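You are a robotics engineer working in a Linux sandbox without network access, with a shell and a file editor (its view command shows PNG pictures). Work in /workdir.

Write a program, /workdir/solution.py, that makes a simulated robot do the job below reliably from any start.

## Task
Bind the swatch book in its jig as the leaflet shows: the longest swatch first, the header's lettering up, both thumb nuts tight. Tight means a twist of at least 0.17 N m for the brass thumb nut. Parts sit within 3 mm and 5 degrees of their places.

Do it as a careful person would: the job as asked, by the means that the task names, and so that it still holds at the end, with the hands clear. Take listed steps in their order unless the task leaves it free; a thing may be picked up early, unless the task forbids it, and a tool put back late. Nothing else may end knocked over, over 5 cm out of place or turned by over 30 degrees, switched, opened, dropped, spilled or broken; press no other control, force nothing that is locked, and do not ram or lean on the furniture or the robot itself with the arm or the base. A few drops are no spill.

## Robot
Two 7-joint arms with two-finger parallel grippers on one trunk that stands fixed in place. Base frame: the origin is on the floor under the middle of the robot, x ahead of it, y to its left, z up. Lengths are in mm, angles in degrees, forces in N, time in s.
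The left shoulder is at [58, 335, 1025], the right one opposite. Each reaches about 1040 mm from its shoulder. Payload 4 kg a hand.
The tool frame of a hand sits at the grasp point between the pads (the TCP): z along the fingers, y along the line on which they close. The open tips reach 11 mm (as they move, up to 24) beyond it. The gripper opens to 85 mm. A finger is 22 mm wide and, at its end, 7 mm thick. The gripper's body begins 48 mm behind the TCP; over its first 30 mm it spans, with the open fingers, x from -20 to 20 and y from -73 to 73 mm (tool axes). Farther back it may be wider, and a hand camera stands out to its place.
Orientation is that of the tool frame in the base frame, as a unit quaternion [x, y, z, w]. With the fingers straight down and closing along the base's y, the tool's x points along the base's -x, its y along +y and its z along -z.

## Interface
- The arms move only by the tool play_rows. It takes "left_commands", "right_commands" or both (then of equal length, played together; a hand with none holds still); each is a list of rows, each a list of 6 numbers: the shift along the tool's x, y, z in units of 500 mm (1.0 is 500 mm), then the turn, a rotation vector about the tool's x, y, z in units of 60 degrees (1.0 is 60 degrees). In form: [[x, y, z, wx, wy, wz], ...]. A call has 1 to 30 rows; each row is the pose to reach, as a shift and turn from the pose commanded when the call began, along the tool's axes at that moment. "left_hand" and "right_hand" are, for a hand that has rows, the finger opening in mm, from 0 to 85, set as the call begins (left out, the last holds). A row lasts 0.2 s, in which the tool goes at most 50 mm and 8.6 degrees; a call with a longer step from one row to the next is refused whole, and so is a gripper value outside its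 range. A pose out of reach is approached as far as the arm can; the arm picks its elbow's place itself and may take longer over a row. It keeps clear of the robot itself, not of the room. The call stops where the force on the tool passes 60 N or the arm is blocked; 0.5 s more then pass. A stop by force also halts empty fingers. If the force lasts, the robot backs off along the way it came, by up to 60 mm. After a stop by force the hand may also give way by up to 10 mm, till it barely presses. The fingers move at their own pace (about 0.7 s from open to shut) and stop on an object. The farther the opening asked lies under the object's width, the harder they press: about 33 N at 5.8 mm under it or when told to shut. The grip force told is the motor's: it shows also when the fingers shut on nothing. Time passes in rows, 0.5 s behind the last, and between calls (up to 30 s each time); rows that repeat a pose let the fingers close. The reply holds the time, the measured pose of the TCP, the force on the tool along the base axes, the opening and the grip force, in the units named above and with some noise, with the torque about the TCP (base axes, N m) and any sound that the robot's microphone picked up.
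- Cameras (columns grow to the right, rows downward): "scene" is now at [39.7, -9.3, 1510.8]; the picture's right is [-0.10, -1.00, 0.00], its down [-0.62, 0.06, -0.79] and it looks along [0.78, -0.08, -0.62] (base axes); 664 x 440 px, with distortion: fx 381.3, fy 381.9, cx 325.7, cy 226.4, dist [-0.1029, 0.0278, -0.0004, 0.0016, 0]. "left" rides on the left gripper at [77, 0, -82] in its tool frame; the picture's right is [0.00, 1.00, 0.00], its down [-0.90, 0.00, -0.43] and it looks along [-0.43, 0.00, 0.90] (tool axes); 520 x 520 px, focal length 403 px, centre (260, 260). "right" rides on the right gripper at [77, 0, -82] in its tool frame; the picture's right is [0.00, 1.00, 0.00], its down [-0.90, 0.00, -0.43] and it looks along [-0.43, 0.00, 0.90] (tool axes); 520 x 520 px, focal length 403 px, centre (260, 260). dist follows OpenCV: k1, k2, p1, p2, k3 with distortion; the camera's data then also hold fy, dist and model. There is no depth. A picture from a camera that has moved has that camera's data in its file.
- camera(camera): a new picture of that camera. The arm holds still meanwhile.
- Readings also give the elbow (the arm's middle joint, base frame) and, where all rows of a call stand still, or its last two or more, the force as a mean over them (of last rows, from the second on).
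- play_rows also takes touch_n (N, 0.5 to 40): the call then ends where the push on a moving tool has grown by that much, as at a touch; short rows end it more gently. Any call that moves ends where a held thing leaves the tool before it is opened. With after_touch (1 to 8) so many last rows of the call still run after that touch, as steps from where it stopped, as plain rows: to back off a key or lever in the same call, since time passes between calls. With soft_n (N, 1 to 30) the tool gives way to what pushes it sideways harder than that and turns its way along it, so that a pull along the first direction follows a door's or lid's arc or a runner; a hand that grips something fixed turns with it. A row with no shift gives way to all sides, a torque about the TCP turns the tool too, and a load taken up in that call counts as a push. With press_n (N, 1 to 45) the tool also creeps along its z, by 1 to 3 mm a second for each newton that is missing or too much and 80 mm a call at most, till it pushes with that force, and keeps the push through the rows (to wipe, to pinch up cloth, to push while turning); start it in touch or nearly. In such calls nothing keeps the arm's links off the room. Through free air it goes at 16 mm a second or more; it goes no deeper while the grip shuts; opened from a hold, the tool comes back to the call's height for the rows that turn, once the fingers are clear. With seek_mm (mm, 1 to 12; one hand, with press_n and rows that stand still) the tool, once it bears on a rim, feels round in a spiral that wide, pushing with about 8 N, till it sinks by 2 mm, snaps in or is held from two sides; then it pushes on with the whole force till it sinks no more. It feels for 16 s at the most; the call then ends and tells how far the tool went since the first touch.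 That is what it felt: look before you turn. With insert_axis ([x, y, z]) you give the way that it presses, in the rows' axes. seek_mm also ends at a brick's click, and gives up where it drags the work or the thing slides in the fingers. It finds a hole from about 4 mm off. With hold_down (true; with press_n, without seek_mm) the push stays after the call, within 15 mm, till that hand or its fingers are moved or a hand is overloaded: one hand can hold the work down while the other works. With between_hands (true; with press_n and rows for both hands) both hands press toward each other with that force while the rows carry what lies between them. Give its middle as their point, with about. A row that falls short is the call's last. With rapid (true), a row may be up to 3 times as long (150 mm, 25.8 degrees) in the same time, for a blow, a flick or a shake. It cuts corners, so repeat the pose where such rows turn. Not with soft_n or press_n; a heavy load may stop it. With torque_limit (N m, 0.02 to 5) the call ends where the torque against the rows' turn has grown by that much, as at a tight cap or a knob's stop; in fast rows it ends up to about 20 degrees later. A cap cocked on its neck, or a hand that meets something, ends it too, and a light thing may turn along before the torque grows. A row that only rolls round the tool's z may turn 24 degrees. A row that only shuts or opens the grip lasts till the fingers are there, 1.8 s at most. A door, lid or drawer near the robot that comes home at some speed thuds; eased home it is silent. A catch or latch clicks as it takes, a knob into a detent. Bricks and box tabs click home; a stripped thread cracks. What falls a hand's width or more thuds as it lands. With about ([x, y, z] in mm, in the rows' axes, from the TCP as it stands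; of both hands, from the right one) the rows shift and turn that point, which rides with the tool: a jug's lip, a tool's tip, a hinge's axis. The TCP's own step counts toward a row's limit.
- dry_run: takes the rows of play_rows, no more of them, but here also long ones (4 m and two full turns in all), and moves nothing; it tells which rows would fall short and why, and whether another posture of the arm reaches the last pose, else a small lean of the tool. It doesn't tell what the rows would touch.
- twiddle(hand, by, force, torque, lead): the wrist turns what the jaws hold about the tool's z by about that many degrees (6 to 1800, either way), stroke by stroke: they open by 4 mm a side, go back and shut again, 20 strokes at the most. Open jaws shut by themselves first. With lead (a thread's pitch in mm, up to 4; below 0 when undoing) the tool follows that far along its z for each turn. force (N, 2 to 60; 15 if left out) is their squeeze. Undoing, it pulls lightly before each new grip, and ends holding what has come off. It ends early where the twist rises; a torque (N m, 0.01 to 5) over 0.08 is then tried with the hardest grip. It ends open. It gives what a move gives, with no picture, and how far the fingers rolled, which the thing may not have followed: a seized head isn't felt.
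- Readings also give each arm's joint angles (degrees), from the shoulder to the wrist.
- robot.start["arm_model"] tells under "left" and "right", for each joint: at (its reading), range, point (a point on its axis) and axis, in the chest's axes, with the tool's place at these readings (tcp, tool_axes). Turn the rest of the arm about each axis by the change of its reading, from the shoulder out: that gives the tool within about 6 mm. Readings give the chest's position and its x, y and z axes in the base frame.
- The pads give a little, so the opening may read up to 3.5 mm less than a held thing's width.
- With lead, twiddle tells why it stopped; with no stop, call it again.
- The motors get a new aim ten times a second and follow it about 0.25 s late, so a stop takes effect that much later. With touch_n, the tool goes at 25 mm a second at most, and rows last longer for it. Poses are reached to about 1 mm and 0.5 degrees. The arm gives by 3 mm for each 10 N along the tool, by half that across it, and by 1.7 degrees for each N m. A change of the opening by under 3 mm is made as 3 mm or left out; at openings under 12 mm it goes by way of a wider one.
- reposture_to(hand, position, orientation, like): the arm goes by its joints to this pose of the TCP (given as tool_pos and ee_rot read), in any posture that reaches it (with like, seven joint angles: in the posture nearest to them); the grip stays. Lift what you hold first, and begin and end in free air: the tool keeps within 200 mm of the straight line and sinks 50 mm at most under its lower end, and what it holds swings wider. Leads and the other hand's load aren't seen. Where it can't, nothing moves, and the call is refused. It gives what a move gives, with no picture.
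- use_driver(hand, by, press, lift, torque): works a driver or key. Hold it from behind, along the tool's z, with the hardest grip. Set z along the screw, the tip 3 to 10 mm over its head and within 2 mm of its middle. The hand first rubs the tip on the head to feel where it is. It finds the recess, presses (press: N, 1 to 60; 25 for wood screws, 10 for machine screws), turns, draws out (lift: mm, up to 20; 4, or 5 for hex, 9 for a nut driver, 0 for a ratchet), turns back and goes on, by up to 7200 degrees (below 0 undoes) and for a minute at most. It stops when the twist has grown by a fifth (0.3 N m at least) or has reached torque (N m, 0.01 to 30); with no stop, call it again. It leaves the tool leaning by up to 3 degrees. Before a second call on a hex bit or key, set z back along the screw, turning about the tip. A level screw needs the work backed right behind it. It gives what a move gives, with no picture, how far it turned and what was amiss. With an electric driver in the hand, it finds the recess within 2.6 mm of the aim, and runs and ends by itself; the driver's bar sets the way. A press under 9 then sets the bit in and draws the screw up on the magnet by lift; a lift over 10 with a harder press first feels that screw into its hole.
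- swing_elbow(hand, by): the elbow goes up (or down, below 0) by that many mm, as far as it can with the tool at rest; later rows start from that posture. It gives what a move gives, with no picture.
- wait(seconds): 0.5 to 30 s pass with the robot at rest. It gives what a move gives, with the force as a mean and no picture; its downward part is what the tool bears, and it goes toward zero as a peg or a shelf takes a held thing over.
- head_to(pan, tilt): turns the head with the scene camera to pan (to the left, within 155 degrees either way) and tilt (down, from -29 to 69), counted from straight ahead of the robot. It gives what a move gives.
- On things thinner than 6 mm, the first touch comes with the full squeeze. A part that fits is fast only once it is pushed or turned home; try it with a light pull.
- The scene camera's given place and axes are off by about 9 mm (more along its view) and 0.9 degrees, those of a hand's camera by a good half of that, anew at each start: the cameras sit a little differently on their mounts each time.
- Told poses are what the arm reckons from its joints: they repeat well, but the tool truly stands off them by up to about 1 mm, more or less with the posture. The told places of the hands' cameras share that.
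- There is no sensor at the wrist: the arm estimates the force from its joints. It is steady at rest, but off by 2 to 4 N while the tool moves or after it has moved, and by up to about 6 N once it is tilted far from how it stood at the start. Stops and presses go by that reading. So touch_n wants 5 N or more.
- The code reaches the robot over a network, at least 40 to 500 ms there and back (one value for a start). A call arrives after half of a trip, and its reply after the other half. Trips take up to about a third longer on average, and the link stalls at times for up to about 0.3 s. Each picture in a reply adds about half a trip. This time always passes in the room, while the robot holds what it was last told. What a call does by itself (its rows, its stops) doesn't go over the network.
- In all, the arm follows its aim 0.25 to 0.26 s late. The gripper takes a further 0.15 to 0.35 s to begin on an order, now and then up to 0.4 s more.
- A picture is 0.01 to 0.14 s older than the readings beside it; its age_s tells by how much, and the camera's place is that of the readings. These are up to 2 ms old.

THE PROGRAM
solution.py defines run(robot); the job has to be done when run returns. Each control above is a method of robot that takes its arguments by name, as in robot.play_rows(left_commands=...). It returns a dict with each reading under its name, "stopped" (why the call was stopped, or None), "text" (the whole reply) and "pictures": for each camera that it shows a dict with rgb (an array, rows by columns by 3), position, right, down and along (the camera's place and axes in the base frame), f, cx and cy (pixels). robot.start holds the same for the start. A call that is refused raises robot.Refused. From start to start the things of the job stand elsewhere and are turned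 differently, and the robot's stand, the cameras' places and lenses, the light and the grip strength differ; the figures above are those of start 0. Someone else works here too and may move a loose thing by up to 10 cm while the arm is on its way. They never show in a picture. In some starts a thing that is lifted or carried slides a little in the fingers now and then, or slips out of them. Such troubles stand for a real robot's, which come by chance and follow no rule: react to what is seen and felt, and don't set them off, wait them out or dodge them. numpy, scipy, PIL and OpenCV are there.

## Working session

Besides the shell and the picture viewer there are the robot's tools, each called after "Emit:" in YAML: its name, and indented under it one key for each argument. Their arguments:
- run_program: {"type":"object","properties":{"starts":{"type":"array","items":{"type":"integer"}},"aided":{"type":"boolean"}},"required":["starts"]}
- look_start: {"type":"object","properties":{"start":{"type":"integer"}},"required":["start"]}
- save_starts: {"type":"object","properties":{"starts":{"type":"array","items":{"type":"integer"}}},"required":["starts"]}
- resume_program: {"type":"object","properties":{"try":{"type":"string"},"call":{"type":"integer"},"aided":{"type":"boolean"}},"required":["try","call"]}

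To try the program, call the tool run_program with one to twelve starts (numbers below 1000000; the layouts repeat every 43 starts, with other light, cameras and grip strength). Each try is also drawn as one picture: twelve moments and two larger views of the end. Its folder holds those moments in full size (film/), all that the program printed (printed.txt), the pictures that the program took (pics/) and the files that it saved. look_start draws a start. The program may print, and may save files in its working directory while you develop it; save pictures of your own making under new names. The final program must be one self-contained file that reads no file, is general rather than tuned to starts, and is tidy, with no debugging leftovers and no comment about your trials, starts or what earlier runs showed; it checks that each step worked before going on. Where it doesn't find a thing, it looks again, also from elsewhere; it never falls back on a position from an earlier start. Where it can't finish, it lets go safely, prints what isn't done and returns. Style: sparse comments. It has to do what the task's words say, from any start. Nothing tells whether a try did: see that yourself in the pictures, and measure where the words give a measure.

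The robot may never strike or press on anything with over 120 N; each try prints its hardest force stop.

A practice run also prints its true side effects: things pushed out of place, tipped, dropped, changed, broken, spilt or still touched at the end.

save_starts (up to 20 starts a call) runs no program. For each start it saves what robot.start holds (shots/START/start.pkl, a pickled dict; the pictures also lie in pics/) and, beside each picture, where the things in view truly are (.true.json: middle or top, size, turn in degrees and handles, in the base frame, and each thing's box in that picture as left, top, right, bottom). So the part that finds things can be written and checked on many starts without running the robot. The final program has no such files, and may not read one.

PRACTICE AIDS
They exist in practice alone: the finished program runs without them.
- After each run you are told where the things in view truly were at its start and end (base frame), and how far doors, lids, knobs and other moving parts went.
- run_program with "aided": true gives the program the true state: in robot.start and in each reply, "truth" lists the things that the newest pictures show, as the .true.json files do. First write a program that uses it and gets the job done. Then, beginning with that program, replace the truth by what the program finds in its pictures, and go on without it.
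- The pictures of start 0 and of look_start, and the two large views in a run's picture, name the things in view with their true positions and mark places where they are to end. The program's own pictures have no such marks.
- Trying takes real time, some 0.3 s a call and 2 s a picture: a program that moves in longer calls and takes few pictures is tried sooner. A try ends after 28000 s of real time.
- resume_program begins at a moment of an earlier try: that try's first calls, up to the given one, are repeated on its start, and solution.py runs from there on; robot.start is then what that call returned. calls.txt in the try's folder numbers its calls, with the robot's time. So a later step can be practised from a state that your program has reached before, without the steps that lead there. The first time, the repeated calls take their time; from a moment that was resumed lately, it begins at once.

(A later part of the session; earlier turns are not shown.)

```bash
cd /workdir && cat src/a_geom.py src/b_vision.py
```

```text
"""Binds the swatch book: four swatches by length, the header, then two thumb nuts. Units are mm and degrees."""
import contextlib
import copy
import functools
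import itertools

import cv2
import numpy as np
from scipy.spatial.transform import Rotation as Rot

UP = np.array([0.0, 0.0, 1.0])


class Trouble(Exception):
    pass


# ---------------------------------------------------------------- geometry

def frame(p=(0, 0, 0), R=np.eye(3)):
    T = np.eye(4)
    T[:3, :3], T[:3, 3] = R, p
    return T


def level(p, yaw=0.0):
    return frame(p, Rot.from_euler('z', yaw, degrees=True).as_matrix())


def nudge(d):
    return frame(d[:3], Rot.from_rotvec(d[3:], degrees=True).as_matrix())


def apply(T, P):
    return np.asarray(P, float) @ T[:3, :3].T + T[:3, 3]


def inv(T):
    return np.linalg.inv(T)


def unit(v):
    return v / np.maximum(np.linalg.norm(v, axis=-1, keepdims=True), 1e-9)


def bearing(v):
    return np.degrees(np.arctan2(v[1], v[0]))


def toward(yaw):
    return np.array([np.cos(np.radians(yaw)), np.sin(np.radians(yaw)), 0.0])


def wrap(a):
    return (a + 180) % 360 - 180


def tilt(T):
    return np.degrees(np.arccos(np.clip(T[2, 2], -1, 1)))


def levelled(T):
    return level(T[:3, 3], bearing(T[:3, 0]))


def raised(T, by):
    return frame(by * UP) @ T


def gap(a, b):
    return float(np.linalg.norm(np.subtract(a[:2], b[:2])))


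def grid(*axes):
    return np.array(list(itertools.product(*axes)), float)


def span(half, step):
    return np.arange(-half, half + 1e-6, step)


# ---------------------------------------------------------------- models: edge samples, as rows of point and tangent

def segment(a, b, pitch=3.0):
    a, b = np.array(a, float), np.array(b, float)
    n = max(2, int(np.linalg.norm(b - a) / pitch))
    P = a + (b - a) * ((np.arange(n) + 0.5) / n)[:, None]
    return np.hstack([P, np.tile(unit(b - a), (n, 1))])


def outward(E):
    return np.cross(E[:, 3:], UP)


def facing(E, eye):
    return np.sum((eye - E[:, :3]) * outward(E), 1)


def circle(centre, r, n):
    a = np.arange(n) * 2 * np.pi / n
    out = np.stack([np.cos(a), np.sin(a), 0 * a], 1)
    return np.hstack([centre + r * out, np.cross(UP, out)])


def flanks(centre, r, z0, z1, eye, pitch):
    """The two outlines of an upright cylinder."""
    d = (eye - centre) * [1, 1, 0]
    if np.linalg.norm(d) < 2 * r + 5:
        return np.zeros((0, 6))
    side = r * unit(np.cross(UP, d))
    return np.vstack([segment(centre + s * side + z0 * UP, centre + s * side + z1 * UP, pitch) for s in (1, -1)])


class Plate:
    """A plate's frame lies on its top face midway between the holes, x toward the bound end."""

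    def __init__(self, name, length, width, thick, head, bevel=0.0):
        self.name, self.length, self.width, self.thick = name, length, width, thick
        self.head, self.tail = head, head - length
        h, t, w, r, z = head, self.tail, width / 2, 5, -bevel
        pitch = max(2.0, length / 100)
        self.sides = [segment([h, r - w, z], [h, w - r, z], pitch),
                      segment([h - r, w, z], [t + r, w, z], 1.5 * pitch),
                      segment([t, w - r, z], [t, r - w, z], pitch),
                      segment([t + r, -w, z], [h - r, -w, z], 1.5 * pitch)]
        self.rim = np.vstack(self.sides)

    def outline(self, eye):
        """The top face's edges, without those that a side face shows next to."""
        return self.rim[facing(self.rim, eye) < 0.05 * eye[2]]

    def marks(self, eye):
        """The eyelets."""
        E = np.vstack([circle(c, 3.5, 32) for c in HOLES])
        return np.vstack([E[facing(E, eye) > 0]] + [circle(c, 5.7, 32) for c in HOLES])

    def edges(self, eye):
        return np.vstack([self.outline(eye), self.marks(eye)])

    def rough(self, eye):
        """The edges that are not mistaken from a few mm off."""
        return self.edges(eye)

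    def hull(self, T):
        return apply(T, grid((self.head, self.tail), (-self.width / 2, self.width / 2), (0, -self.thick)))

    def box(self, T, below=0.0):
        depth = self.thick + below
        return T @ frame([self.head - self.length / 2, 0, -depth / 2]), np.array([self.length, self.width, depth]) / 2

    def risers(self, T):
        """The two bars of the jig under a plate in its own place."""
        middle, apart = self.head - self.length / 2, min(40, self.length / 2 - 14.5)
        return [(T @ frame([middle + s * apart, 0, -self.thick - 4]), np.array([4, 20, 4])) for s in (-1, 1)]


class Header(Plate):
    def marks(self, eye):
        """The straight strokes of the lettering."""
        upright = (-21.9, -20.0, -14.3, -12.45, -10.9, -3.55, -2.05, 6.2, 13.55)
        across = (-21.5, -16, -24.7), (-1.5, 4, -24.7), (-1.5, 4, -16.1)
        E = np.vstack([segment([x, -23, 0], [x, -17, 0], 1.0) for x in upright]
                      + [segment([a, y, 0], [b, y, 0], 1.0) for a, b, y in across])
        return np.vstack([E, E * [-1, -1, 1, -1, -1, 1]])

    def rough(self, eye):
        return self.outline(eye)


HOLES = np.array([[28.5, 0, 0], [-28.5, 0, 0]])
SWATCHES = [Plate(f'{n} mm swatch', n, 54, 6, 45.5) for n in (225, 190, 155, 120)]
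HEADER = Header('header', 91, 54, 9, 45.5, bevel=0.45)
PLATES = SWATCHES + [HEADER]
BACK = Plate('back', 256, 62, 8, 50.5, bevel=0.4)
BOARD = Plate('jig', 680, 300, 12, 340)
POST_HEIGHT = 44.0
STOPS = [(x, y, (16, 5)) for x in (-100, 100) for y in (-36.5, 36.5)] + [(x, 0, (5, 21)) for x in (-133, 133)]


def hole_edges(eye):
    return np.vstack([circle(c, 3.5, 32) for c in HOLES])


def post_edges(eye, base, posts=HOLES):
    """The posts, from a height over the back upward."""
    E = []
    for c in posts:
        shoulder = circle(c + (POST_HEIGHT - 1) * UP, 3, 16)
        E += [circle(c + POST_HEIGHT * UP, 2, 12), shoulder[facing(shoulder, eye) < 0.5 * eye[2]],
              flanks(c, 3, max(base + 1, POST_HEIGHT - 20), POST_HEIGHT - 1, eye, 1.0)]
    return np.vstack(E)


def nut_edges(eye):
    """A nut's frame lies in the middle of its knurled disc; the collar points down."""
    rings = [(12.05, 5, 48), (12.25, -4.6, 32), (3.3, 5, 24), (3.3, -9, 32), (6.8, -8.8, 24)]
    E = np.vstack([circle(z * UP, r, n) for r, z, n in rings]
                  + [flanks(0 * UP, 12.5, -4, 4, eye, 1.2), flanks(0 * UP, 7, -8.5, -5.5, eye, 1.0)])
    Q = E[:, None, :3] + unit(eye - E[:, :3])[:, None] * np.arange(1, 26, 1.5)[:, None]
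    r, z = np.hypot(Q[..., 0], Q[..., 1]), Q[..., 2]
    return E[~np.any((r > 3.32) & ((r < 11.8) & (abs(z) < 4.8) | (r < 6.5) & (z < 0) & (z > -8.6)), 1)]


def tip_reach(width):
    """How far the finger tips stand beyond the TCP."""
    return np.sqrt(57.5 ** 2 - (width / 2 - 5.5) ** 2) - 33


def finger_edges(width):
    z, E = tip_reach(width), []
    for s in (1, -1):
        y = s * width * 0.502
        E += [segment([x, y + s * out, z - 35.5], [x, y + s * out, z - 6], 1.5)
              for x, out in ((11, 6.6), (11, 1.45), (-11, 0))]
        E += [segment([-6, y, z], [6, y, z], 1.0), segment([11, y + 2 * s, z - 37.6], [11, y + 6 * s, z - 37.6], 1.0)]
    return np.vstack(E)


def finger_hulls(width):
    z, y = tip_reach(width), width / 2
    pad = np.vstack([grid((-11, 11), (y, y + 7), (z, z - 38)), grid((-8, 8), (y + 13,), (z - 10, z - 38))])
    links = np.vstack([grid((-14, 14), (y + 1, y + 22), (z - 36,)), grid((-20, 20), (10, 73), (-30, -48))])
    return [hull * [1, s, 1] for hull in (pad, links) for s in (1, -1)]


# ---------------------------------------------------------------- pictures

class View:
    def __init__(self, pic):
        self.rgb = pic['rgb'].astype(np.float32)
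        self.tone = cv2.GaussianBlur((self.rgb / 100) ** 1.6, (0, 0), 0.7)
        self.log = np.log(cv2.GaussianBlur(self.rgb, (0, 0), 1.0) + 8)
        self.cam = frame(pic['position'], np.array([pic['right'], pic['down'], pic['along']]).T)
        self.f = np.array([pic['f'], pic.get('fy', pic['f'])])
        self.c = np.array([pic['cx'], pic['cy']]) - 0.5
        self.dist = pic.get('dist')
        self.free = np.zeros(self.rgb.shape[:2], np.uint8)
        self.free[4:-4, 4:-4] = 1

    def project(self, P):
        Q = (P - self.cam[:3, 3]) @ self.cam[:3, :3]
        q = Q[..., :2] / np.maximum(Q[..., 2:], 1e-3)
        if self.dist is not None:
            r2 = np.minimum(np.sum(q * q, -1, keepdims=True), 2)
            q = q * (1 + self.dist[0] * r2 + self.dist[1] * r2 * r2)
        return np.clip(q * self.f + self.c, -1e4, 1e4)

    def on_plane(self, uv, z):
        q = (np.asarray(uv, float) - self.c) / self.f
        ray = np.concatenate([q, np.ones_like(q[..., :1])], -1) @ self.cam[:3, :3].T
        return self.cam[:3, 3] + ray * (z - self.cam[2, 3]) / ray[..., 2:]

    def eye(self, T):
        return apply(inv(T), self.cam[:3, 3])

    def sample(self, img, uv):
        flat = uv.reshape(len(uv), -1, 2).astype(np.float32)
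        return cv2.remap(img, flat, None, cv2.INTER_LINEAR).reshape(uv.shape[:-1] + img.shape[2:])

    def colour(self, P):
        return self.sample(self.log, self.project(P))

    def sees(self, P):
        return self.sample(self.free, self.project(P)) > 0 if len(P) else np.zeros(0, bool)

    def stencil(self, hulls, margin=0):
        mask = np.zeros_like(self.free)
        for P in hulls:
            ring = cv2.convexHull(np.round(self.project(P)).astype(np.int32))
            cv2.fillConvexPoly(mask, ring, 1)
            if margin:
                cv2.polylines(mask, [ring], True, 1, 2 * margin)
        return mask > 0

    def without(self, hulls, margin=3):
        """This view, blind to what these bodies hide."""
        v = copy.copy(self)
        v.free = self.free * ~self.stencil(hulls, margin)
        return v

    def normals(self, T, E):
        uv = self.project(apply(T, E[:, :3]))
        t = unit(self.project(apply(T, E[:, :3] + 0.1 * E[:, 3:])) - uv)
        return uv, t, t[:, ::-1] * [1, -1]

    def seek(self, T, E, reach):
        """For each edge sample: its place and normal in the picture, and the offset and strength of the edge there."""
        uv, t, n = self.normals(T, E)
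        s = np.arange(-reach - 1, reach + 1.1, 0.5)
        line = uv[:, None] + s[:, None] * n[:, None]
        tone = sum(self.sample(self.tone, line + k * t[:, None]) for k in (-1, 0, 1)) / 3
        g = np.linalg.norm(tone[:, 2:] - tone[:, :-2], axis=2)
        peak = (g[:, 1:-1] >= g[:, :-2]) & (g[:, 1:-1] >= g[:, 2:])
        strength = peak * g[:, 1:-1] / (1.6 * tone[:, 2:-2].mean(2) + 0.3)
        s = s[2:-2]
        k = np.argmax(np.sqrt(strength) * np.exp(-0.5 * (s / reach) ** 2), 1)
        i = np.arange(len(k))
        a, b, c = g[i, k], g[i, k + 1], g[i, k + 2]
        return uv, n, s[k] + 0.25 * np.clip((c - a) / np.maximum(2 * b - a - c, 1e-6), -1, 1), strength[i, k]

    def match(self, T, E, shifts, blur=1.0):
        """How well the edges meet the picture's, for each of many shifts of the model."""
        if not len(E):
            return np.zeros(len(shifts))
        n = 1.5 * blur * self.normals(T, E)[2]
        log = cv2.GaussianBlur(self.log, (0, 0), blur)
        uv = self.project(apply(T, E[:, :3]) + shifts[:, None])
        step = np.linalg.norm(self.sample(log, uv + n) - self.sample(log, uv - n), axis=2)
        return np.sum(step / (step + 0.3) * self.sample(self.free, uv), 1)


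def support(views, edges, T, within=1.2):
    """The share of a model's edges in view that the pictures bear out."""
    hits = []
    for v in views:
        E = edges(v.eye(T))
        E = E[v.sees(apply(T, E[:, :3]))]
        if len(E):
            _, _, off, strength = v.seek(T, E, within + 1)
            hits += list((abs(off) < within) & (strength > 0.035))
    return float(np.mean(hits)) if len(hits) >= 10 else 0.0


def snap(views, edges, T, shifts, blur=1.0):
    score = sum(v.match(T, edges(v.eye(T)), shifts, blur) for v in views)
    return frame(shifts[np.argmax(score)]) @ T


def fit(terms, T, sigma, reaches=(8, 4, 2.5, 2)):
    """Moves the pose T, by about sigma (mm, degrees), till the edges of each (view, edges) lie on the picture's."""
    sigma = np.array(sigma, float)
    x = np.zeros(6)
    for reach in reaches:
        now, found = T @ nudge(x), []
        for v, edges in terms:
            E = edges(v.eye(now))
            E = E[v.sees(apply(now, E[:, :3]))]
            if len(E):
                uv, n, off, strength = v.seek(now, E, reach)
                found.append((v, E[:, :3], n, np.sum(uv * n, 1) + off, np.clip(strength / 0.1, 0, 1) ** 2))
        if not found:
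            break

        def misfit(x):
            now = T @ nudge(x)
            return np.concatenate([np.sum(v.project(apply(now, P)) * n, 1) - d for v, P, n, d, _ in found])

        weight = np.concatenate([f[-1] for f in found])
        r = misfit(x)
        J = np.stack([(misfit(x + 0.01 * e) - r) / 0.01 for e in np.eye(6)], 1)
        step = np.zeros(6)
        for width in (1.0, 0.6, 0.4, 0.3, 0.25, 0.25):
            w = weight / (1 + ((r + J @ step) / (width * reach)) ** 2) ** 2
            step = -np.linalg.solve(J.T * w @ J + np.diag(sigma ** -2.0), J.T * w @ r + x / sigma ** 2)
        x = x + step
    return T @ nudge(x)


def each(views, edges):
    return [(v, edges) for v in views]
```

```bash
cd /workdir && cat src/c_find.py
```

```text
# ---------------------------------------------------------------- finding things

def find_camera(shots, told):
    """The camera's true pose in the tool frame, from pictures of the fingers; shots are (view, opening)."""
    terms = []
    for v, width in shots:
        v.cam = np.eye(4)
        terms.append((v, lambda eye, E=finger_edges(width): E))
    T = inv(told)
    shifts = grid(span(20, 2), span(20, 2), span(28, 2))
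    score = sum(v.match(T, edges(None)[::3], shifts, 2.5) for v, edges in terms)
    tries = [fit(terms, frame(s) @ T, [5, 5, 5, 0.7, 0.7, 0.7], (8, 6, 4, 3, 2, 2))
             for s in shifts[np.argsort(-score)[:4]]]
    quality = [np.mean([support([v], edges, T, 0.9) for v, edges in terms]) for T in tries]
    return inv(tries[np.argmax(quality)]) if max(quality) > 0.8 else None


def find_patch(views, plate, T, shifts, turns, band, warmer=1):
    """The pose of a rectangle that is warmer in colour than what lies round it, or cooler, and its contrast."""
    E = plate.rim[::5]
    best = (0.0, T)
    for turn in turns:
        now = T @ level((0, 0, 0), turn)
        inner, outer = (apply(now, E[:, :3] + s * band * outward(E)) + shifts[:, None] for s in (-1, 1))
        total, count = 0, 0.2 * len(E)
        for v in views:
            step = warmer * (v.colour(inner) - v.colour(outer))
            seen = v.sees(inner) & v.sees(outer)
            total = total + np.sum(np.clip(step[..., 0] - step[..., 2], -0.1, 0.4) / 0.4 * seen, 1)
            count = count + seen.sum(1)
        score = total / count
        if score.max() > best[0]:
            best = (score.max(), frame(shifts[score > score.max() - 0.01].mean(0)) @ now)
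    return best[1], best[0]


def find_board(views, T):
    T, _ = find_patch(views, BOARD, T, grid(span(48, 8), span(48, 8), span(60, 15)), span(6, 3), 8)
    T, _ = find_patch(views, BOARD, T, grid(span(9, 3), span(9, 3), span(12, 4)), span(1.5, 1.5), 3)
    T = fit(each(views, BOARD.outline), T, [5, 5, 8, 0.01, 0.01, 2], (10, 6, 4, 2.5, 2))
    return T if support(views, BOARD.outline, T, 3) > 0.5 else None


def find_back(views, board):
    """The back lies lengthwise in the jig; the posts tell which is its bound end."""
    T = board @ frame([BACK.length / 2 - BACK.head, 0, BACK.thick])
    T, score = find_patch(views, BACK, T, grid(span(72, 3), span(72, 3), [0]), [0], 4, -1)
    T = fit(each(views, BACK.outline), T, [3, 3, 1, 0.01, 0.01, 2], (8, 5, 3, 2))
    ends = [T, T @ level([BACK.head + BACK.tail, 0, 0], 180)]
    shifts = grid(span(2, 1), span(2, 1), [0])
    T = max(ends, key=lambda T: sum(v.match(T, post_edges(v.eye(T), 0), shifts).max() for v in views))
    note('back', score, support(views, BACK.outline, T, 2.0))  #D
    return T if score > 0.4 and support(views, BACK.outline, T, 2.0) > 0.5 else None


def dark_spots(v, z):
    """Pixels that look like a hole in something about z high."""
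    r = 3.5 * v.f[0] / np.linalg.norm(v.on_plane(v.c, z) - v.cam[:3, 3])
    grey = v.log.mean(2)
    core = cv2.GaussianBlur(grey, (0, 0), 0.45 * r)
    ring = cv2.GaussianBlur(grey, (0, 0), 0.35 * r)
    shifts = [np.c_[np.eye(2), 2.1 * r * toward(a)[:2]] for a in range(0, 360, 30)]
    around = [cv2.warpAffine(ring, M, grey.shape[::-1], borderMode=cv2.BORDER_REPLICATE) for M in shifts]
    depth = (np.sort(around, 0)[1] - core) * v.free
    rows, cols = np.nonzero((depth > 0.2) & (depth >= cv2.dilate(depth, np.ones((2 * int(2 * r) + 1,) * 2))))
    return np.stack([cols, rows], 1)[np.argsort(-depth[rows, cols])[:25]].astype(float)


def contrast(views, T, E):
    """The step in colour across a straight piece of outline, in the view that shows it best."""
    best = 0.0
    for v in views:
        inner, outer = (apply(T, E[:, :3] + s * outward(E)) for s in (-2.0, 3.0))
        seen = v.sees(inner) & v.sees(outer)
        if seen.sum() >= 0.3 * len(E):
            best = max(best, np.linalg.norm(np.median((v.colour(inner) - v.colour(outer))[seen], 0)))
    return best


def plate_score(views, plate, T):
    """High only where both ends, and both sides up to the tail, show."""
    head, left, tail, right = plate.sides
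    pieces = head, tail, left[-12:], right[:12], left[:12], right[-12:]
    return min(contrast(views, T, E) for E in pieces)


def fit_plate(views, plate, T, sigma, reach=8):
    T = fit(each(views, plate.rough), T, sigma, [r for r in (12, 8, 5, 3, 2) if r <= reach])
    return fit(each(views, plate.edges), T, sigma, (2, 1.5))


def refit_plate(views, plate, T):
    """The pose of a plate that is roughly known: lying level, unless a tilt fits clearly better."""
    free = fit_plate(views, plate, T, [3, 3, 3, 3, 3, 2])
    flat = fit_plate(views, plate, levelled(free), [2, 2, 3, 0.02, 0.02, 1], 5)
    return free if support(views, plate.edges, free) > support(views, plate.edges, flat) + 0.12 else flat


def locate_plate(v, plate, T):
    """The pose of a plate that lies within a few mm of T."""
    T = snap([v], plate.edges, T, grid(span(6, 1), span(6, 1), span(4, 2)))
    tries = [refit_plate([v], plate, T), fit([(v, plate.edges)], T, [2, 2, 3, 0.02, 0.02, 2], (3, 2, 1.5))]
    return max(tries, key=lambda T: support([v], plate.edges, T))


def best_view(views, P):
    return max(views, key=lambda v: v.sees(P).mean() - gap(v.project(P.mean(0)), v.c) / 2000)


def find_plates(views, board, wanted):
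    """Pairs of holes give the candidates; the outline tells which plate it is."""
    z = board[2, 3] + 12
    found = {}
    for v in views:
        for pair in itertools.combinations(dark_spots(v, z), 2):
            a, b = v.on_plane(pair, z)
            top = v.cam[2, 3] - (v.cam[2, 3] - z) * 57 / max(gap(a, b), 1)
            if not z - 32 < top < z + 60:
                continue
            a, b = v.on_plane(pair, top)
            T = fit([(v, hole_edges)], level((a + b) / 2, bearing(a - b)), [2, 2, 3, 0.1, 0.1, 2], (3, 2))
            for now in (T, T @ level((0, 0, 0), 180)):
                if min(contrast([v], now, E) for E in (HEADER.sides[1], HEADER.sides[3])) < 0.04:
                    break
                now = fit([(v, lambda eye: np.vstack([HEADER.sides[i] for i in (0, 1, 3)] + [hole_edges(eye)]))],
                          now, [2, 2, 5, 0.1, 1, 2], (4, 3, 2))
                for plate in wanted:
                    pose = fit([(v, plate.rough)], now, [1, 1, 3, 2, 4, 1], (5, 3, 2))
                    quality = support([v], plate.rough, pose)
                    score = min(plate_score(views, plate, pose), 0.3) * quality
                    if quality > 0.55 and score > max(0.035, found.get(plate, (0,))[0]):
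                        found[plate] = score, pose
    return {plate: refit_plate([best_view(views, apply(T, plate.rim[:, :3]))], plate, T)
            for plate, (_, T) in found.items()}


def find_tip(views, guess, within):
    """The top of a post seen from above, a small bright disc with a darker chamfer round it; or None."""
    ring = circle(0 * UP, 1, 24)[:, :3]
    rays = []
    for v in views:
        grey, best = cv2.GaussianBlur(np.log(v.rgb.mean(2) + 8), (0, 0), 0.6), guess
        for half, step in ((within, 0.25), (0.3, 0.05)):
            P = best + grid(span(half, step), span(half, step), [0])
            inner, outer = (v.sample(grey, v.project(P[:, None] + r * ring)) for r in (1.6, 2.4))
            score = ((inner - outer).mean(1) - (inner - outer).std(1)) * v.sees(P)
            best = P[np.argmax(score)]
        note('tip', best, score.max(), v=v, draw=[(frame(best), lambda eye: circle(0 * UP, 2, 12))])  #D
        if score.max() > 0.1:
            rays.append((v, v.project(best)))
    if not rays:
        return None
    P = min(([v.on_plane(uv, guess[2] + dz) for v, uv in rays] for dz in span(3, 0.1)),
            key=lambda P: gap(P[0], P[-1]) + 0.05 * abs(P[0][2] - guess[2]))
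    return np.mean(P, 0) if gap(P[0], P[-1]) < 0.6 else None


def brass_mask(v, ground):
    """Brass is yellower than the board, whose colour in this camera is ground; a glare is nearly white."""
    d = v.log - ground
    yellow = (d[..., 1] - d[..., 2] > 0.24) & (abs(d[..., 0] - d[..., 1]) < 0.25)
    glare = (v.rgb[..., :2].min(2) > 225) & (v.rgb[..., 0] >= v.rgb[..., 2])
    return ((yellow | glare) & (v.free > 0)).astype(np.uint8)


def find_brass(v, ground, z):
    """Places of nut-sized patches of brass."""
    scale = v.f[0] / np.linalg.norm(v.on_plane(v.c, z) - v.cam[:3, 3])
    disc = cv2.getStructuringElement(cv2.MORPH_ELLIPSE, (2 * int(2.5 * scale) + 1,) * 2)
    mask = cv2.morphologyEx(cv2.morphologyEx(brass_mask(v, ground), cv2.MORPH_CLOSE, disc), cv2.MORPH_OPEN, disc)
    places = []
    for contour in cv2.findContours(mask, cv2.RETR_EXTERNAL, cv2.CHAIN_APPROX_NONE)[0]:
        P = v.on_plane(contour[:, 0], z)[:, :2].astype(np.float32)
        centre, size, _ = cv2.minAreaRect(P)
        if 16 < max(size) < 42 and 150 < cv2.contourArea(P) < 950:
            places.append(np.array([*centre, z]))
    return places


def nut_hulls(T):
    return [apply(T, np.vstack([circle(z * UP, r, 20)[:, :3] for z in ends]))
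            for r, ends in ((12.4, (-4.8, 4.8)), (7, (-9, -5)))]


def nut_score(views, grounds, T):
    """How well a nut in this pose explains the brass and the edges in the pictures."""
    overlaps = []
    for v, ground in zip(views, grounds):
        hulls = nut_hulls(T)
        model, near = (v.stencil(hulls, m) & (v.free > 0) for m in (0, 12))
        bore = v.stencil([apply(T, circle(z * UP, 3.6, 12)[:, :3]) for z in (5, -9) if z * v.eye(T)[2] > z * z])
        brass = (brass_mask(v, ground) > 0) & near
        overlaps.append(np.sum(brass & model & ~bore) / max(np.sum((brass | model) & ~bore), 1))
    return np.mean(overlaps) * support(views, nut_edges, T)


def wrong_face(views, T):
    """Whether looks down the bore show the collar's edge where the nut's plain face should be, or the reverse."""
    rings, side = [], np.sign(views[0].eye(T)[2])
    for v in views:
        if side * unit(v.eye(T))[2] > 0.88:
            _, _, off, strength = v.seek(T, circle(side * 9 * UP, 6.9, 48), 2)
            rings.append(np.percentile(strength * (abs(off) < 1.5), 70))
    return bool(rings) and (max(rings) > 0.065) != (side < 0)


def find_nut(views, grounds, place):
    """The pose of the nut near this place, however it lies, and its score."""
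    def scored(T):
        T = fit(each(views, nut_edges), T, [5, 5, 5, 20, 20, 0.01], (8, 6, 4, 3, 2))
        return T, nut_score(views, grounds, T)

    tries = []
    for lean, step in ((0, 360), (180, 360), (35, 60), (90, 45)):
        for way in range(0, 360, step):
            T = frame(place, Rot.from_euler('ZY', [way, lean], degrees=True).as_matrix())
            shifts = grid(span(3, 1.5), span(3, 1.5), span(6, 3))
            tries.append(scored(snap(views, lambda eye: nut_edges(eye)[::2], T, shifts, 2.0)))
    best = max(tries, key=lambda t: t[1])
    ways = best, scored(best[0] @ nudge([0, 0, 0, 180, 0, 0]))
    return max(ways, key=lambda t: t[1] - 0.2 * wrong_face(views, t[0]))
```

```bash
cd /workdir && cat src/d_arm.py src/d_wrench.py
```

```text
# ---------------------------------------------------------------- the arms

UPPER_ARM, FOREARM, WRIST, REACH = 420.0, 314.0, 309.5, 728.0
LEAST_BEND = 12.0


def attitude(heading, pitch=0.0, roll=0.0):
    """The camera's side faces the heading; with a pitch above 0 the fingers point that way too."""
    return Rot.from_euler('ZXY', [heading, 180 + roll, pitch], degrees=True).as_matrix()


def angles(R, near):
    heading, roll, pitch = Rot.from_matrix(R * [1, -1, -1]).as_euler('ZXY', degrees=True)
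    return np.array([near + wrap(heading - near), -pitch, roll])


def pinch(point, heading, pitch, width, depth, back=0.0):
    """The tool's pose with this point between the pads, their lowest corners so much deeper, drawn back so far."""
    lean = np.radians(abs(pitch))
    inset = depth / (np.sin(lean) + np.cos(lean))
    R = attitude(heading, pitch)
    across = (inset - 11) * np.clip(pitch / 10, -1, 1)
    deep = (depth - (11 - abs(across)) * np.sin(lean)) / np.cos(lean)
    return frame(point - back * np.sign(pitch) * toward(heading) - R @ [across, 0, tip_reach(width) - deep], R)


@functools.lru_cache(maxsize=None)
def hand_points(width):
    z, y = tip_reach(width), width / 2
    half = np.vstack([grid(span(11, 5.5), (y, y + 7), z - np.array([0, 5, 10, 18, 28, 38])),
                      grid((-8, 8), (y + 13,), (z - 12, z - 25)), grid((-14, 14), (y + 22,), (z - 38,)),
                      grid((-20, 20), (50, 73), (-35, -48, -78)), grid((-20, 0, 20), (0, 12, 25), (-48,)),
                      grid((-45, 45), (0, 30), (-90, -140, -200)), grid((60, 97), (0, 25), (-65, -100))])
    return np.vstack([half, half * [1, -1, 1]])


def distance(P, T, half, corner=0.0):
    """From points to a box with rounded upright corners."""
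    q = abs((P - T[:3, 3]) @ T[:3, :3]) - half
    side = q[:, :2] + corner
    d = np.stack([np.linalg.norm(np.maximum(side, 0), axis=1) + np.minimum(side.max(1), 0) - corner, q[:, 2]], 1)
    return np.min(np.linalg.norm(np.maximum(d, 0), axis=1) + np.minimum(d.max(1), 0))


def covers(P, T, half):
    """Whether points lie over or under a box."""
    return np.all(abs(apply(inv(T), P))[..., :2] < half[:2] + 3, -1)


class Arm:
    def __init__(self, robot, side):
        self.robot, self.side, self.last = robot, side, robot.start
        self.sign = 1 if side == 'left' else -1
        self.shoulder = np.array(robot.start['chest position']) + [60, 330 * self.sign, 0]
        self.park = frame([500, 600 * self.sign, 1030], attitude(30 * self.sign))
        self.eye = inv(self.tool) @ View(robot.start['pictures'][side]).cam
        self.held = self.taken_at = None
        self.floor = 900.0
        self.ground = None
        self.resync(self.azimuth(self.tool[:3, 3]) - self.sign * self.read('joint angles')[6])

    def read(self, name):
        return self.last[f'{self.side}_{name}']

    @property
    def tool(self):
        return frame(self.read('tool_pos'), Rot.from_quat(self.read('ee_rot')).as_matrix())

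    @property
    def aim(self):
        return frame(self.state[:3], attitude(*self.state[3:]))

    def azimuth(self, p):
        return bearing(p - self.shoulder)

    def state_of(self, T):
        return np.r_[T[:3, 3], angles(T[:3, :3], self.azimuth(T[:3, 3]))]

    def resync(self, heading=None):
        """Takes the measured pose for the commanded one, with the hand wound about as far as the heading says."""
        T = self.tool
        self.state = np.r_[T[:3, 3], angles(T[:3, :3], self.state[3] if heading is None else heading)]

    def stretch(self, T):
        return np.linalg.norm(apply(T, -WRIST * UP) - self.shoulder)

    def bend(self, T):
        """How far the hand is bent down from the forearm, with the elbow up. Near 0 the wrist may turn over."""
        wrist, far = apply(T, -WRIST * UP) - self.shoulder, np.clip(self.stretch(T), 200, REACH)
        slope = np.arccos((FOREARM ** 2 + far ** 2 - UPPER_ARM ** 2) / (2 * FOREARM * far)) - np.arcsin(unit(wrist)[2])
        return -np.degrees(np.arcsin(T[:3, 2] @ (np.sin(slope) * toward(bearing(wrist)) + np.cos(slope) * UP)))

    def strain(self, T):
        return max(self.stretch(T) - 700, 0) / 45 + max(LEAST_BEND - self.bend(T), 0) / 8

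    def overreach(self, wrist):
        """How much too far from the shoulder the wrist is on the level; below 0, how much too near."""
        rise = wrist[2] - self.shoulder[2]
        near = max(110 + np.sqrt(max(FOREARM ** 2 - (406 - rise) ** 2, 0)), 280)
        out = gap(wrist, self.shoulder)
        return out - min(max(out, near), np.sqrt(max(REACH ** 2 - rise ** 2, 0)))

    def reaches(self, T, lift=60.0):
        wrist = T[:3, 3] - WRIST * T[:3, 2]
        wound = wrap(bearing(T[:3, 0] - T[:3, 2] * T[2, 0] / min(T[2, 2], -0.1)) - self.azimuth(wrist))
        return abs(wound) < 150 and wrist[0] > 230 and not any(self.overreach(wrist + z * UP) for z in (0, lift))

    def line(self, a, b, step=45.0, turn=8.0):
        n = max(1, int(np.ceil(max(np.linalg.norm(b[:3] - a[:3]) / step, np.linalg.norm(b[3:] - a[3:]) / turn))))
        return [a + (b - a) * k / n for k in range(1, n + 1)]

    def within_reach(self, state):
        wrist = state[:3] - WRIST * attitude(*state[3:])[:, 2]
        over = self.overreach(wrist)
        return state - np.r_[toward(self.azimuth(wrist)) * (over - np.clip(over, -2, 2)), 0, 0, 0]

    def rows(self, states):
        back = inv(self.aim)
        steps = [back @ frame(s[:3], attitude(*s[3:])) for s in states]
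        return {f'{self.side}_commands': [[*T[:3, 3] / 500, *Rot.from_matrix(T[:3, :3]).as_rotvec(degrees=True) / 60]
                                          for T in steps]}

    def play(self, states, opening=None, free=True, **options):
        """Plays the rows; True if they ran to their end. Only a touch that was asked for may end them early."""
        if opening is not None:
            options[f'{self.side}_hand'] = float(opening)
        for i in range(0, len(states), 30):
            part = states[i:i + 30]
            self.last = self.robot.play_rows(**self.rows(part), **options)
            stopped = self.last['stopped'] or ('out of reach' in self.last['text'] and 'a pose was out of reach')
            if stopped:
                note('stop', self.side, [l for l in self.last['text'].split('\n') if 'stop' in l or 'reach' in l])  #D
                self.resync()
            else:
                self.state = part[-1]
                if free:
                    self.state = (self.state + np.r_[self.tool[:3, 3], angles(self.tool[:3, :3], self.state[3])]) / 2
            if self.held and not self.holds():
                raise Trouble('it slipped out of the fingers')
            if stopped and 'touch_n' not in options:
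                raise Trouble(stopped)
            if stopped:
                return False
        return True

    def holds(self):
        if self.held and self.read('width') < self.held - 4.5:
            self.held = None
        return self.held is not None

    def move(self, T, step=45.0, turn=8.0, **options):
        return self.play(self.line(self.state, self.state_of(T), step, turn), **options)

    def kept_bent(self, state):
        while abs(state[4]) > 2 and self.bend(frame(state[:3], attitude(*state[3:]))) < LEAST_BEND:
            state = state + [0, 0, 6, 0, -2 * np.sign(state[4]), 0]
        return state

    def route(self, a, b):
        """Up to the safe height, across, and down."""
        start, end = (s + np.r_[0, 0, max(self.floor - s[2], 0), 0, 0, 0] for s in (a, b))
        return [a, start, *(self.kept_bent(s) for s in [start] + self.line(start, end, 200.0, 30.0)), end, b]

    def untangle(self):
        """Takes a wrist that has turned over back to its usual side: through straight, then half round the forearm."""
        note('untangle', self.side, self.read('joint angles'), self.bend(self.tool))  #D
        here, high = self.state, self.state + [0, 0, max(self.floor + 100 - self.state[2], 1), 0, 0, 0]
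        self.play(self.path([here, high]))
        wrist, fingers = apply(self.aim, -WRIST * UP), self.aim[:3, 2]
        forearm = unit(wrist - self.read('elbow'))
        hinge = unit(np.cross(forearm, fingers))
        inward = np.cross(forearm, hinge) * np.sign(hinge @ (self.shoulder - wrist))
        straight = Rot.from_rotvec(-hinge * np.arccos(forearm @ fingers)).as_matrix() @ self.aim[:3, :3]
        stops = [self.state]
        for a in np.radians(range(0, 181, 15)):
            R = Rot.from_rotvec(20 * (np.sin(a) * inward - np.cos(a) * hinge), degrees=True).as_matrix() @ straight
            stops.append(np.r_[wrist + WRIST * R[:, 2], angles(R, stops[-1][3])])
        self.play(self.path(stops + [high, here], 25.0))
        note('untangled', self.read('joint angles'), vec(inv(self.aim) @ self.tool))  #D

    def turn_shoulder(self):
        """A shoulder that faces backward is near its stop; the same pose can be had with it facing forward."""
        joints = self.read('joint angles')
        like = [wrap(joints[0] + 180), -joints[1], wrap(joints[2] + 180), *joints[3:]]
        note('shoulder', self.side, joints)  #D
        with contextlib.suppress(self.robot.Refused):
            self.last = self.robot.reposture_to(hand=self.side, position=self.read('tool_pos'),
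                                                orientation=self.read('ee_rot'), like=like)
            self.resync()

    def keep_posture(self):
        joints = self.read('joint angles')
        if joints[1] < 0 and abs(joints[0]) > 90 and self.state[2] > self.floor + 60 and not self.held:
            self.turn_shoulder()
        if self.bend(self.tool) > LEAST_BEND - 3:
            if self.read('joint angles')[5] < 0 and self.state[2] > self.floor - 20:
                self.untangle()
            self.raise_elbow()

    def raise_elbow(self):
        """The elbow drifts round the line from shoulder to wrist; this swings it back to the top."""
        axis = unit(apply(self.tool, -WRIST * UP) - self.shoulder)
        out, up = (v - axis * (v @ axis) for v in (self.read('elbow') - self.shoulder, UP))
        rise = (unit(up) * np.linalg.norm(out) - out)[2]
        if unit(out) @ unit(up) < 0.9 and rise > 8:
            note('swing', self.side, np.degrees(np.arccos(unit(out) @ unit(up))), rise, self.read('joint angles'))  #D
            self.last = self.robot.swing_elbow(hand=self.side, by=float(rise))
            note('swung', self.read('elbow'), self.read('joint angles'), vec(inv(self.aim) @ self.tool), self.last['text'].split('\n')[-1])  #D
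            self.resync()

    def path(self, stops, step=45.0):
        """Rows through these states, bent so as to stay in reach."""
        bent = [self.within_reach(s) for a, b in zip(stops, stops[1:]) if np.linalg.norm(b - a) > 0.01
                for s in self.line(a, b, 0.85 * step, 7.5) + [b]] or stops[-1:]
        return [s for a, b in zip(stops[:1] + bent, bent) for s in self.line(a, b, step)]

    def travel(self, T, opening=None):
        self.keep_posture()
        stops = self.route(self.state, self.state_of(T))
        legs = [stops[:3], stops[2:]] if stops[2][2] > stops[1][2] else [stops]
        for states in map(self.path, legs):
            for part in np.array_split(states, len(states) // 16 + 1):
                self.play(self.line(self.state, part[0]) + list(part[1:]), opening)
                self.keep_posture()

    def could_visit(self, poses):
        states = [self.state]
        for T in poses:
            states += self.route(states[-1], self.state_of(T))[1:]
        dense = [self.within_reach(s) for a, b in zip(states, states[1:]) if np.linalg.norm(b - a) > 0.01
                 for s in self.line(a, b, 300.0, 45.0)]
        try:
            reply = self.robot.dry_run(**self.rows(dense[:30]))
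        except self.robot.Refused:
            return True
        note('dry', reply['text'][:400])  #D
        return 'short by' not in reply['text']

    def place_exactly(self, T):
        self.move(T, 15.0, 4.0)
        for _ in range(4):
            self.rest()
            if gap(self.tool[:3, 3], T[:3, 3]) < 0.25:
                break
            self.move(T)

    def rest(self, seconds=0.5):
        self.last = self.robot.wait(seconds=seconds)

    def set_fingers(self, opening):
        self.play([self.state], opening, free=False)

    def picture(self):
        v = View(self.robot.camera(camera=self.side)['pictures'][self.side])
        v.cam, v.arm = self.tool @ self.eye, self
        return v.without([apply(self.tool, hull) for hull in finger_hulls(self.read('width'))])

    def calibrate(self):
        """Finds the camera's place on the hand from the look of the fingers."""
        shots = []
        for opening in (25, 85):
            self.set_fingers(opening)
            self.rest()
            shots.append((View(self.robot.camera(camera=self.side)['pictures'][self.side]), self.read('width')))
        eye = find_camera(shots, self.eye)
        if eye is not None:
            self.eye = eye
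        return eye is not None

    def viewpoint(self, target, far, heading=None, pitch=25):
        """A pose in reach from which the camera looks at the target, or None."""
        straight = self.azimuth(target)
        heading = straight if heading is None else heading
        ray = unit(self.eye[:3, :3] @ [0, -0.08, 1])
        choices = itertools.product(range(-15, 61, 5), (0, 0.25, 0.5, 0.75, 1))
        for lean, share in sorted(choices, key=lambda c: abs(c[0] - pitch) + 30 * c[1]):
            R = attitude(heading + share * wrap(straight - heading), lean)
            back = max(far, (self.floor + (R @ self.eye[:3, 3])[2] - target[2]) / -(R @ ray)[2])
            T = frame(target - R @ (ray * back + self.eye[:3, 3]), R)
            if self.reaches(T, 0) and self.bend(T) > LEAST_BEND:
                return T
        return None


# ---------------------------------------------------------------- turning a nut

NUT_SIZE, NUT_OPENING, NUT_FORCE = 25, 38, 40.0
THREAD_TURNS, TIGHT, FADING_SHARE = 6, 0.17, 0.43


class Wrench:
    """An arm at a nut on its post. It keeps the nut in the middle of the pads; at their edge it would squeeze out."""

    def __init__(self, arm, seat, pitch, half):
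        self.arm, self.seat, self.pitch, self.half = arm, seat.copy(), pitch, half
        self.mid = arm.azimuth(seat)
        self.to_go, self.squeeze, self.slow_turns, self.twists = 360 * THREAD_TURNS, 12.0, 0, []

    @property
    def centre(self):
        return self.seat + self.to_go / 360 * UP

    def pose(self, turn, lift=0.0):
        return pinch(self.centre + lift * UP, self.mid + turn, self.pitch, NUT_SIZE, 7, 5)

    def in_reach(self):
        poses = [self.pose(turn, -THREAD_TURNS) for turn in (-self.half, 0, self.half)]
        return all(self.arm.reaches(T, 35) and self.arm.bend(T) > LEAST_BEND for T in poses)

    def arc(self, end, step):
        start = self.arm.state[3] - self.mid
        turns = np.linspace(start, end, int(abs(end - start) / step) + 2)[1:]
        return [self.arm.state_of(self.pose(turn)) for turn in turns]

    def descend(self):
        self.arm.move(self.pose(0, 30), opening=NUT_OPENING)
        self.arm.move(self.pose(0), 6.0)

    def rise(self):
        self.arm.play(self.arc(0, 8))
        self.arm.move(self.pose(0, 30), 10.0, opening=60)

    def take_hold(self, turn):
        self.arm.play(self.arc(turn, 16), rapid=True)
        self.arm.set_fingers(NUT_SIZE - self.squeeze)
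        if abs(self.arm.read('width') - NUT_SIZE) > 3:
            raise Trouble('the fingers missed the nut')
        self.squeeze *= NUT_FORCE / max(self.arm.read('finger_force'), NUT_FORCE)

    def stroke(self):
        sweep = min(2 * self.half, self.to_go or 360)
        self.take_hold(self.half)
        self.to_go = max(self.to_go - sweep, 0)
        self.arm.play(self.arc(self.half - sweep, 8), free=False)
        self.arm.set_fingers(NUT_OPENING)

    def resists(self):
        """Feels the twist in small steps. The torque reading is far off, but the twist in it fades at rest."""
        self.take_hold(30)
        self.arm.play(self.arc(15, 2), free=False)
        fades = []
        for state in self.arc(-30, 3.1):
            self.arm.play([state], free=False)
            moment = self.arm.read('moment')[2]
            self.arm.rest(2.5)
            fades.append(moment - self.arm.read('moment')[2])
        twist = np.mean(fades) / FADING_SHARE
        note('twist', self.squeeze, self.arm.read('width'), twist, self.arm.read('finger_force'))  #D
        self.arm.set_fingers(NUT_OPENING)
        if twist > TIGHT / 2:
            self.twists.append(twist)
        return twist > TIGHT / 2

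    def turn_home(self):
        while self.to_go:
            self.stroke()
        for _ in range(14):
            if self.resists():
                return
            self.stroke()
        raise Trouble('the nut turns freely')

    def tighten(self):
        """The nut creeps tighter while the pads slip slowly on it; a weak grip needs longer."""
        while self.slow_turns < np.clip((2.5 * TIGHT - np.mean(self.twists)) / 0.06, 2, 5):
            self.take_hold(30)
            self.slow_turns += 1
            self.arm.play(self.arc(-30, 0.51), free=False)
            self.arm.set_fingers(NUT_OPENING)

    def slide(self, seen, place):
        """Draws the book by its nut from where that is seen toward this place."""
        self.seat[:2] = seen[:2]
        self.descend()
        self.take_hold(0)
        start = self.arm.state
        self.arm.move(frame([*(place - seen)[:2], 0]) @ self.arm.aim, 0.5, free=False, touch_n=9)
        self.seat[:2] += (self.arm.state - start)[:2]
        self.arm.set_fingers(NUT_OPENING)
        self.rise()
```

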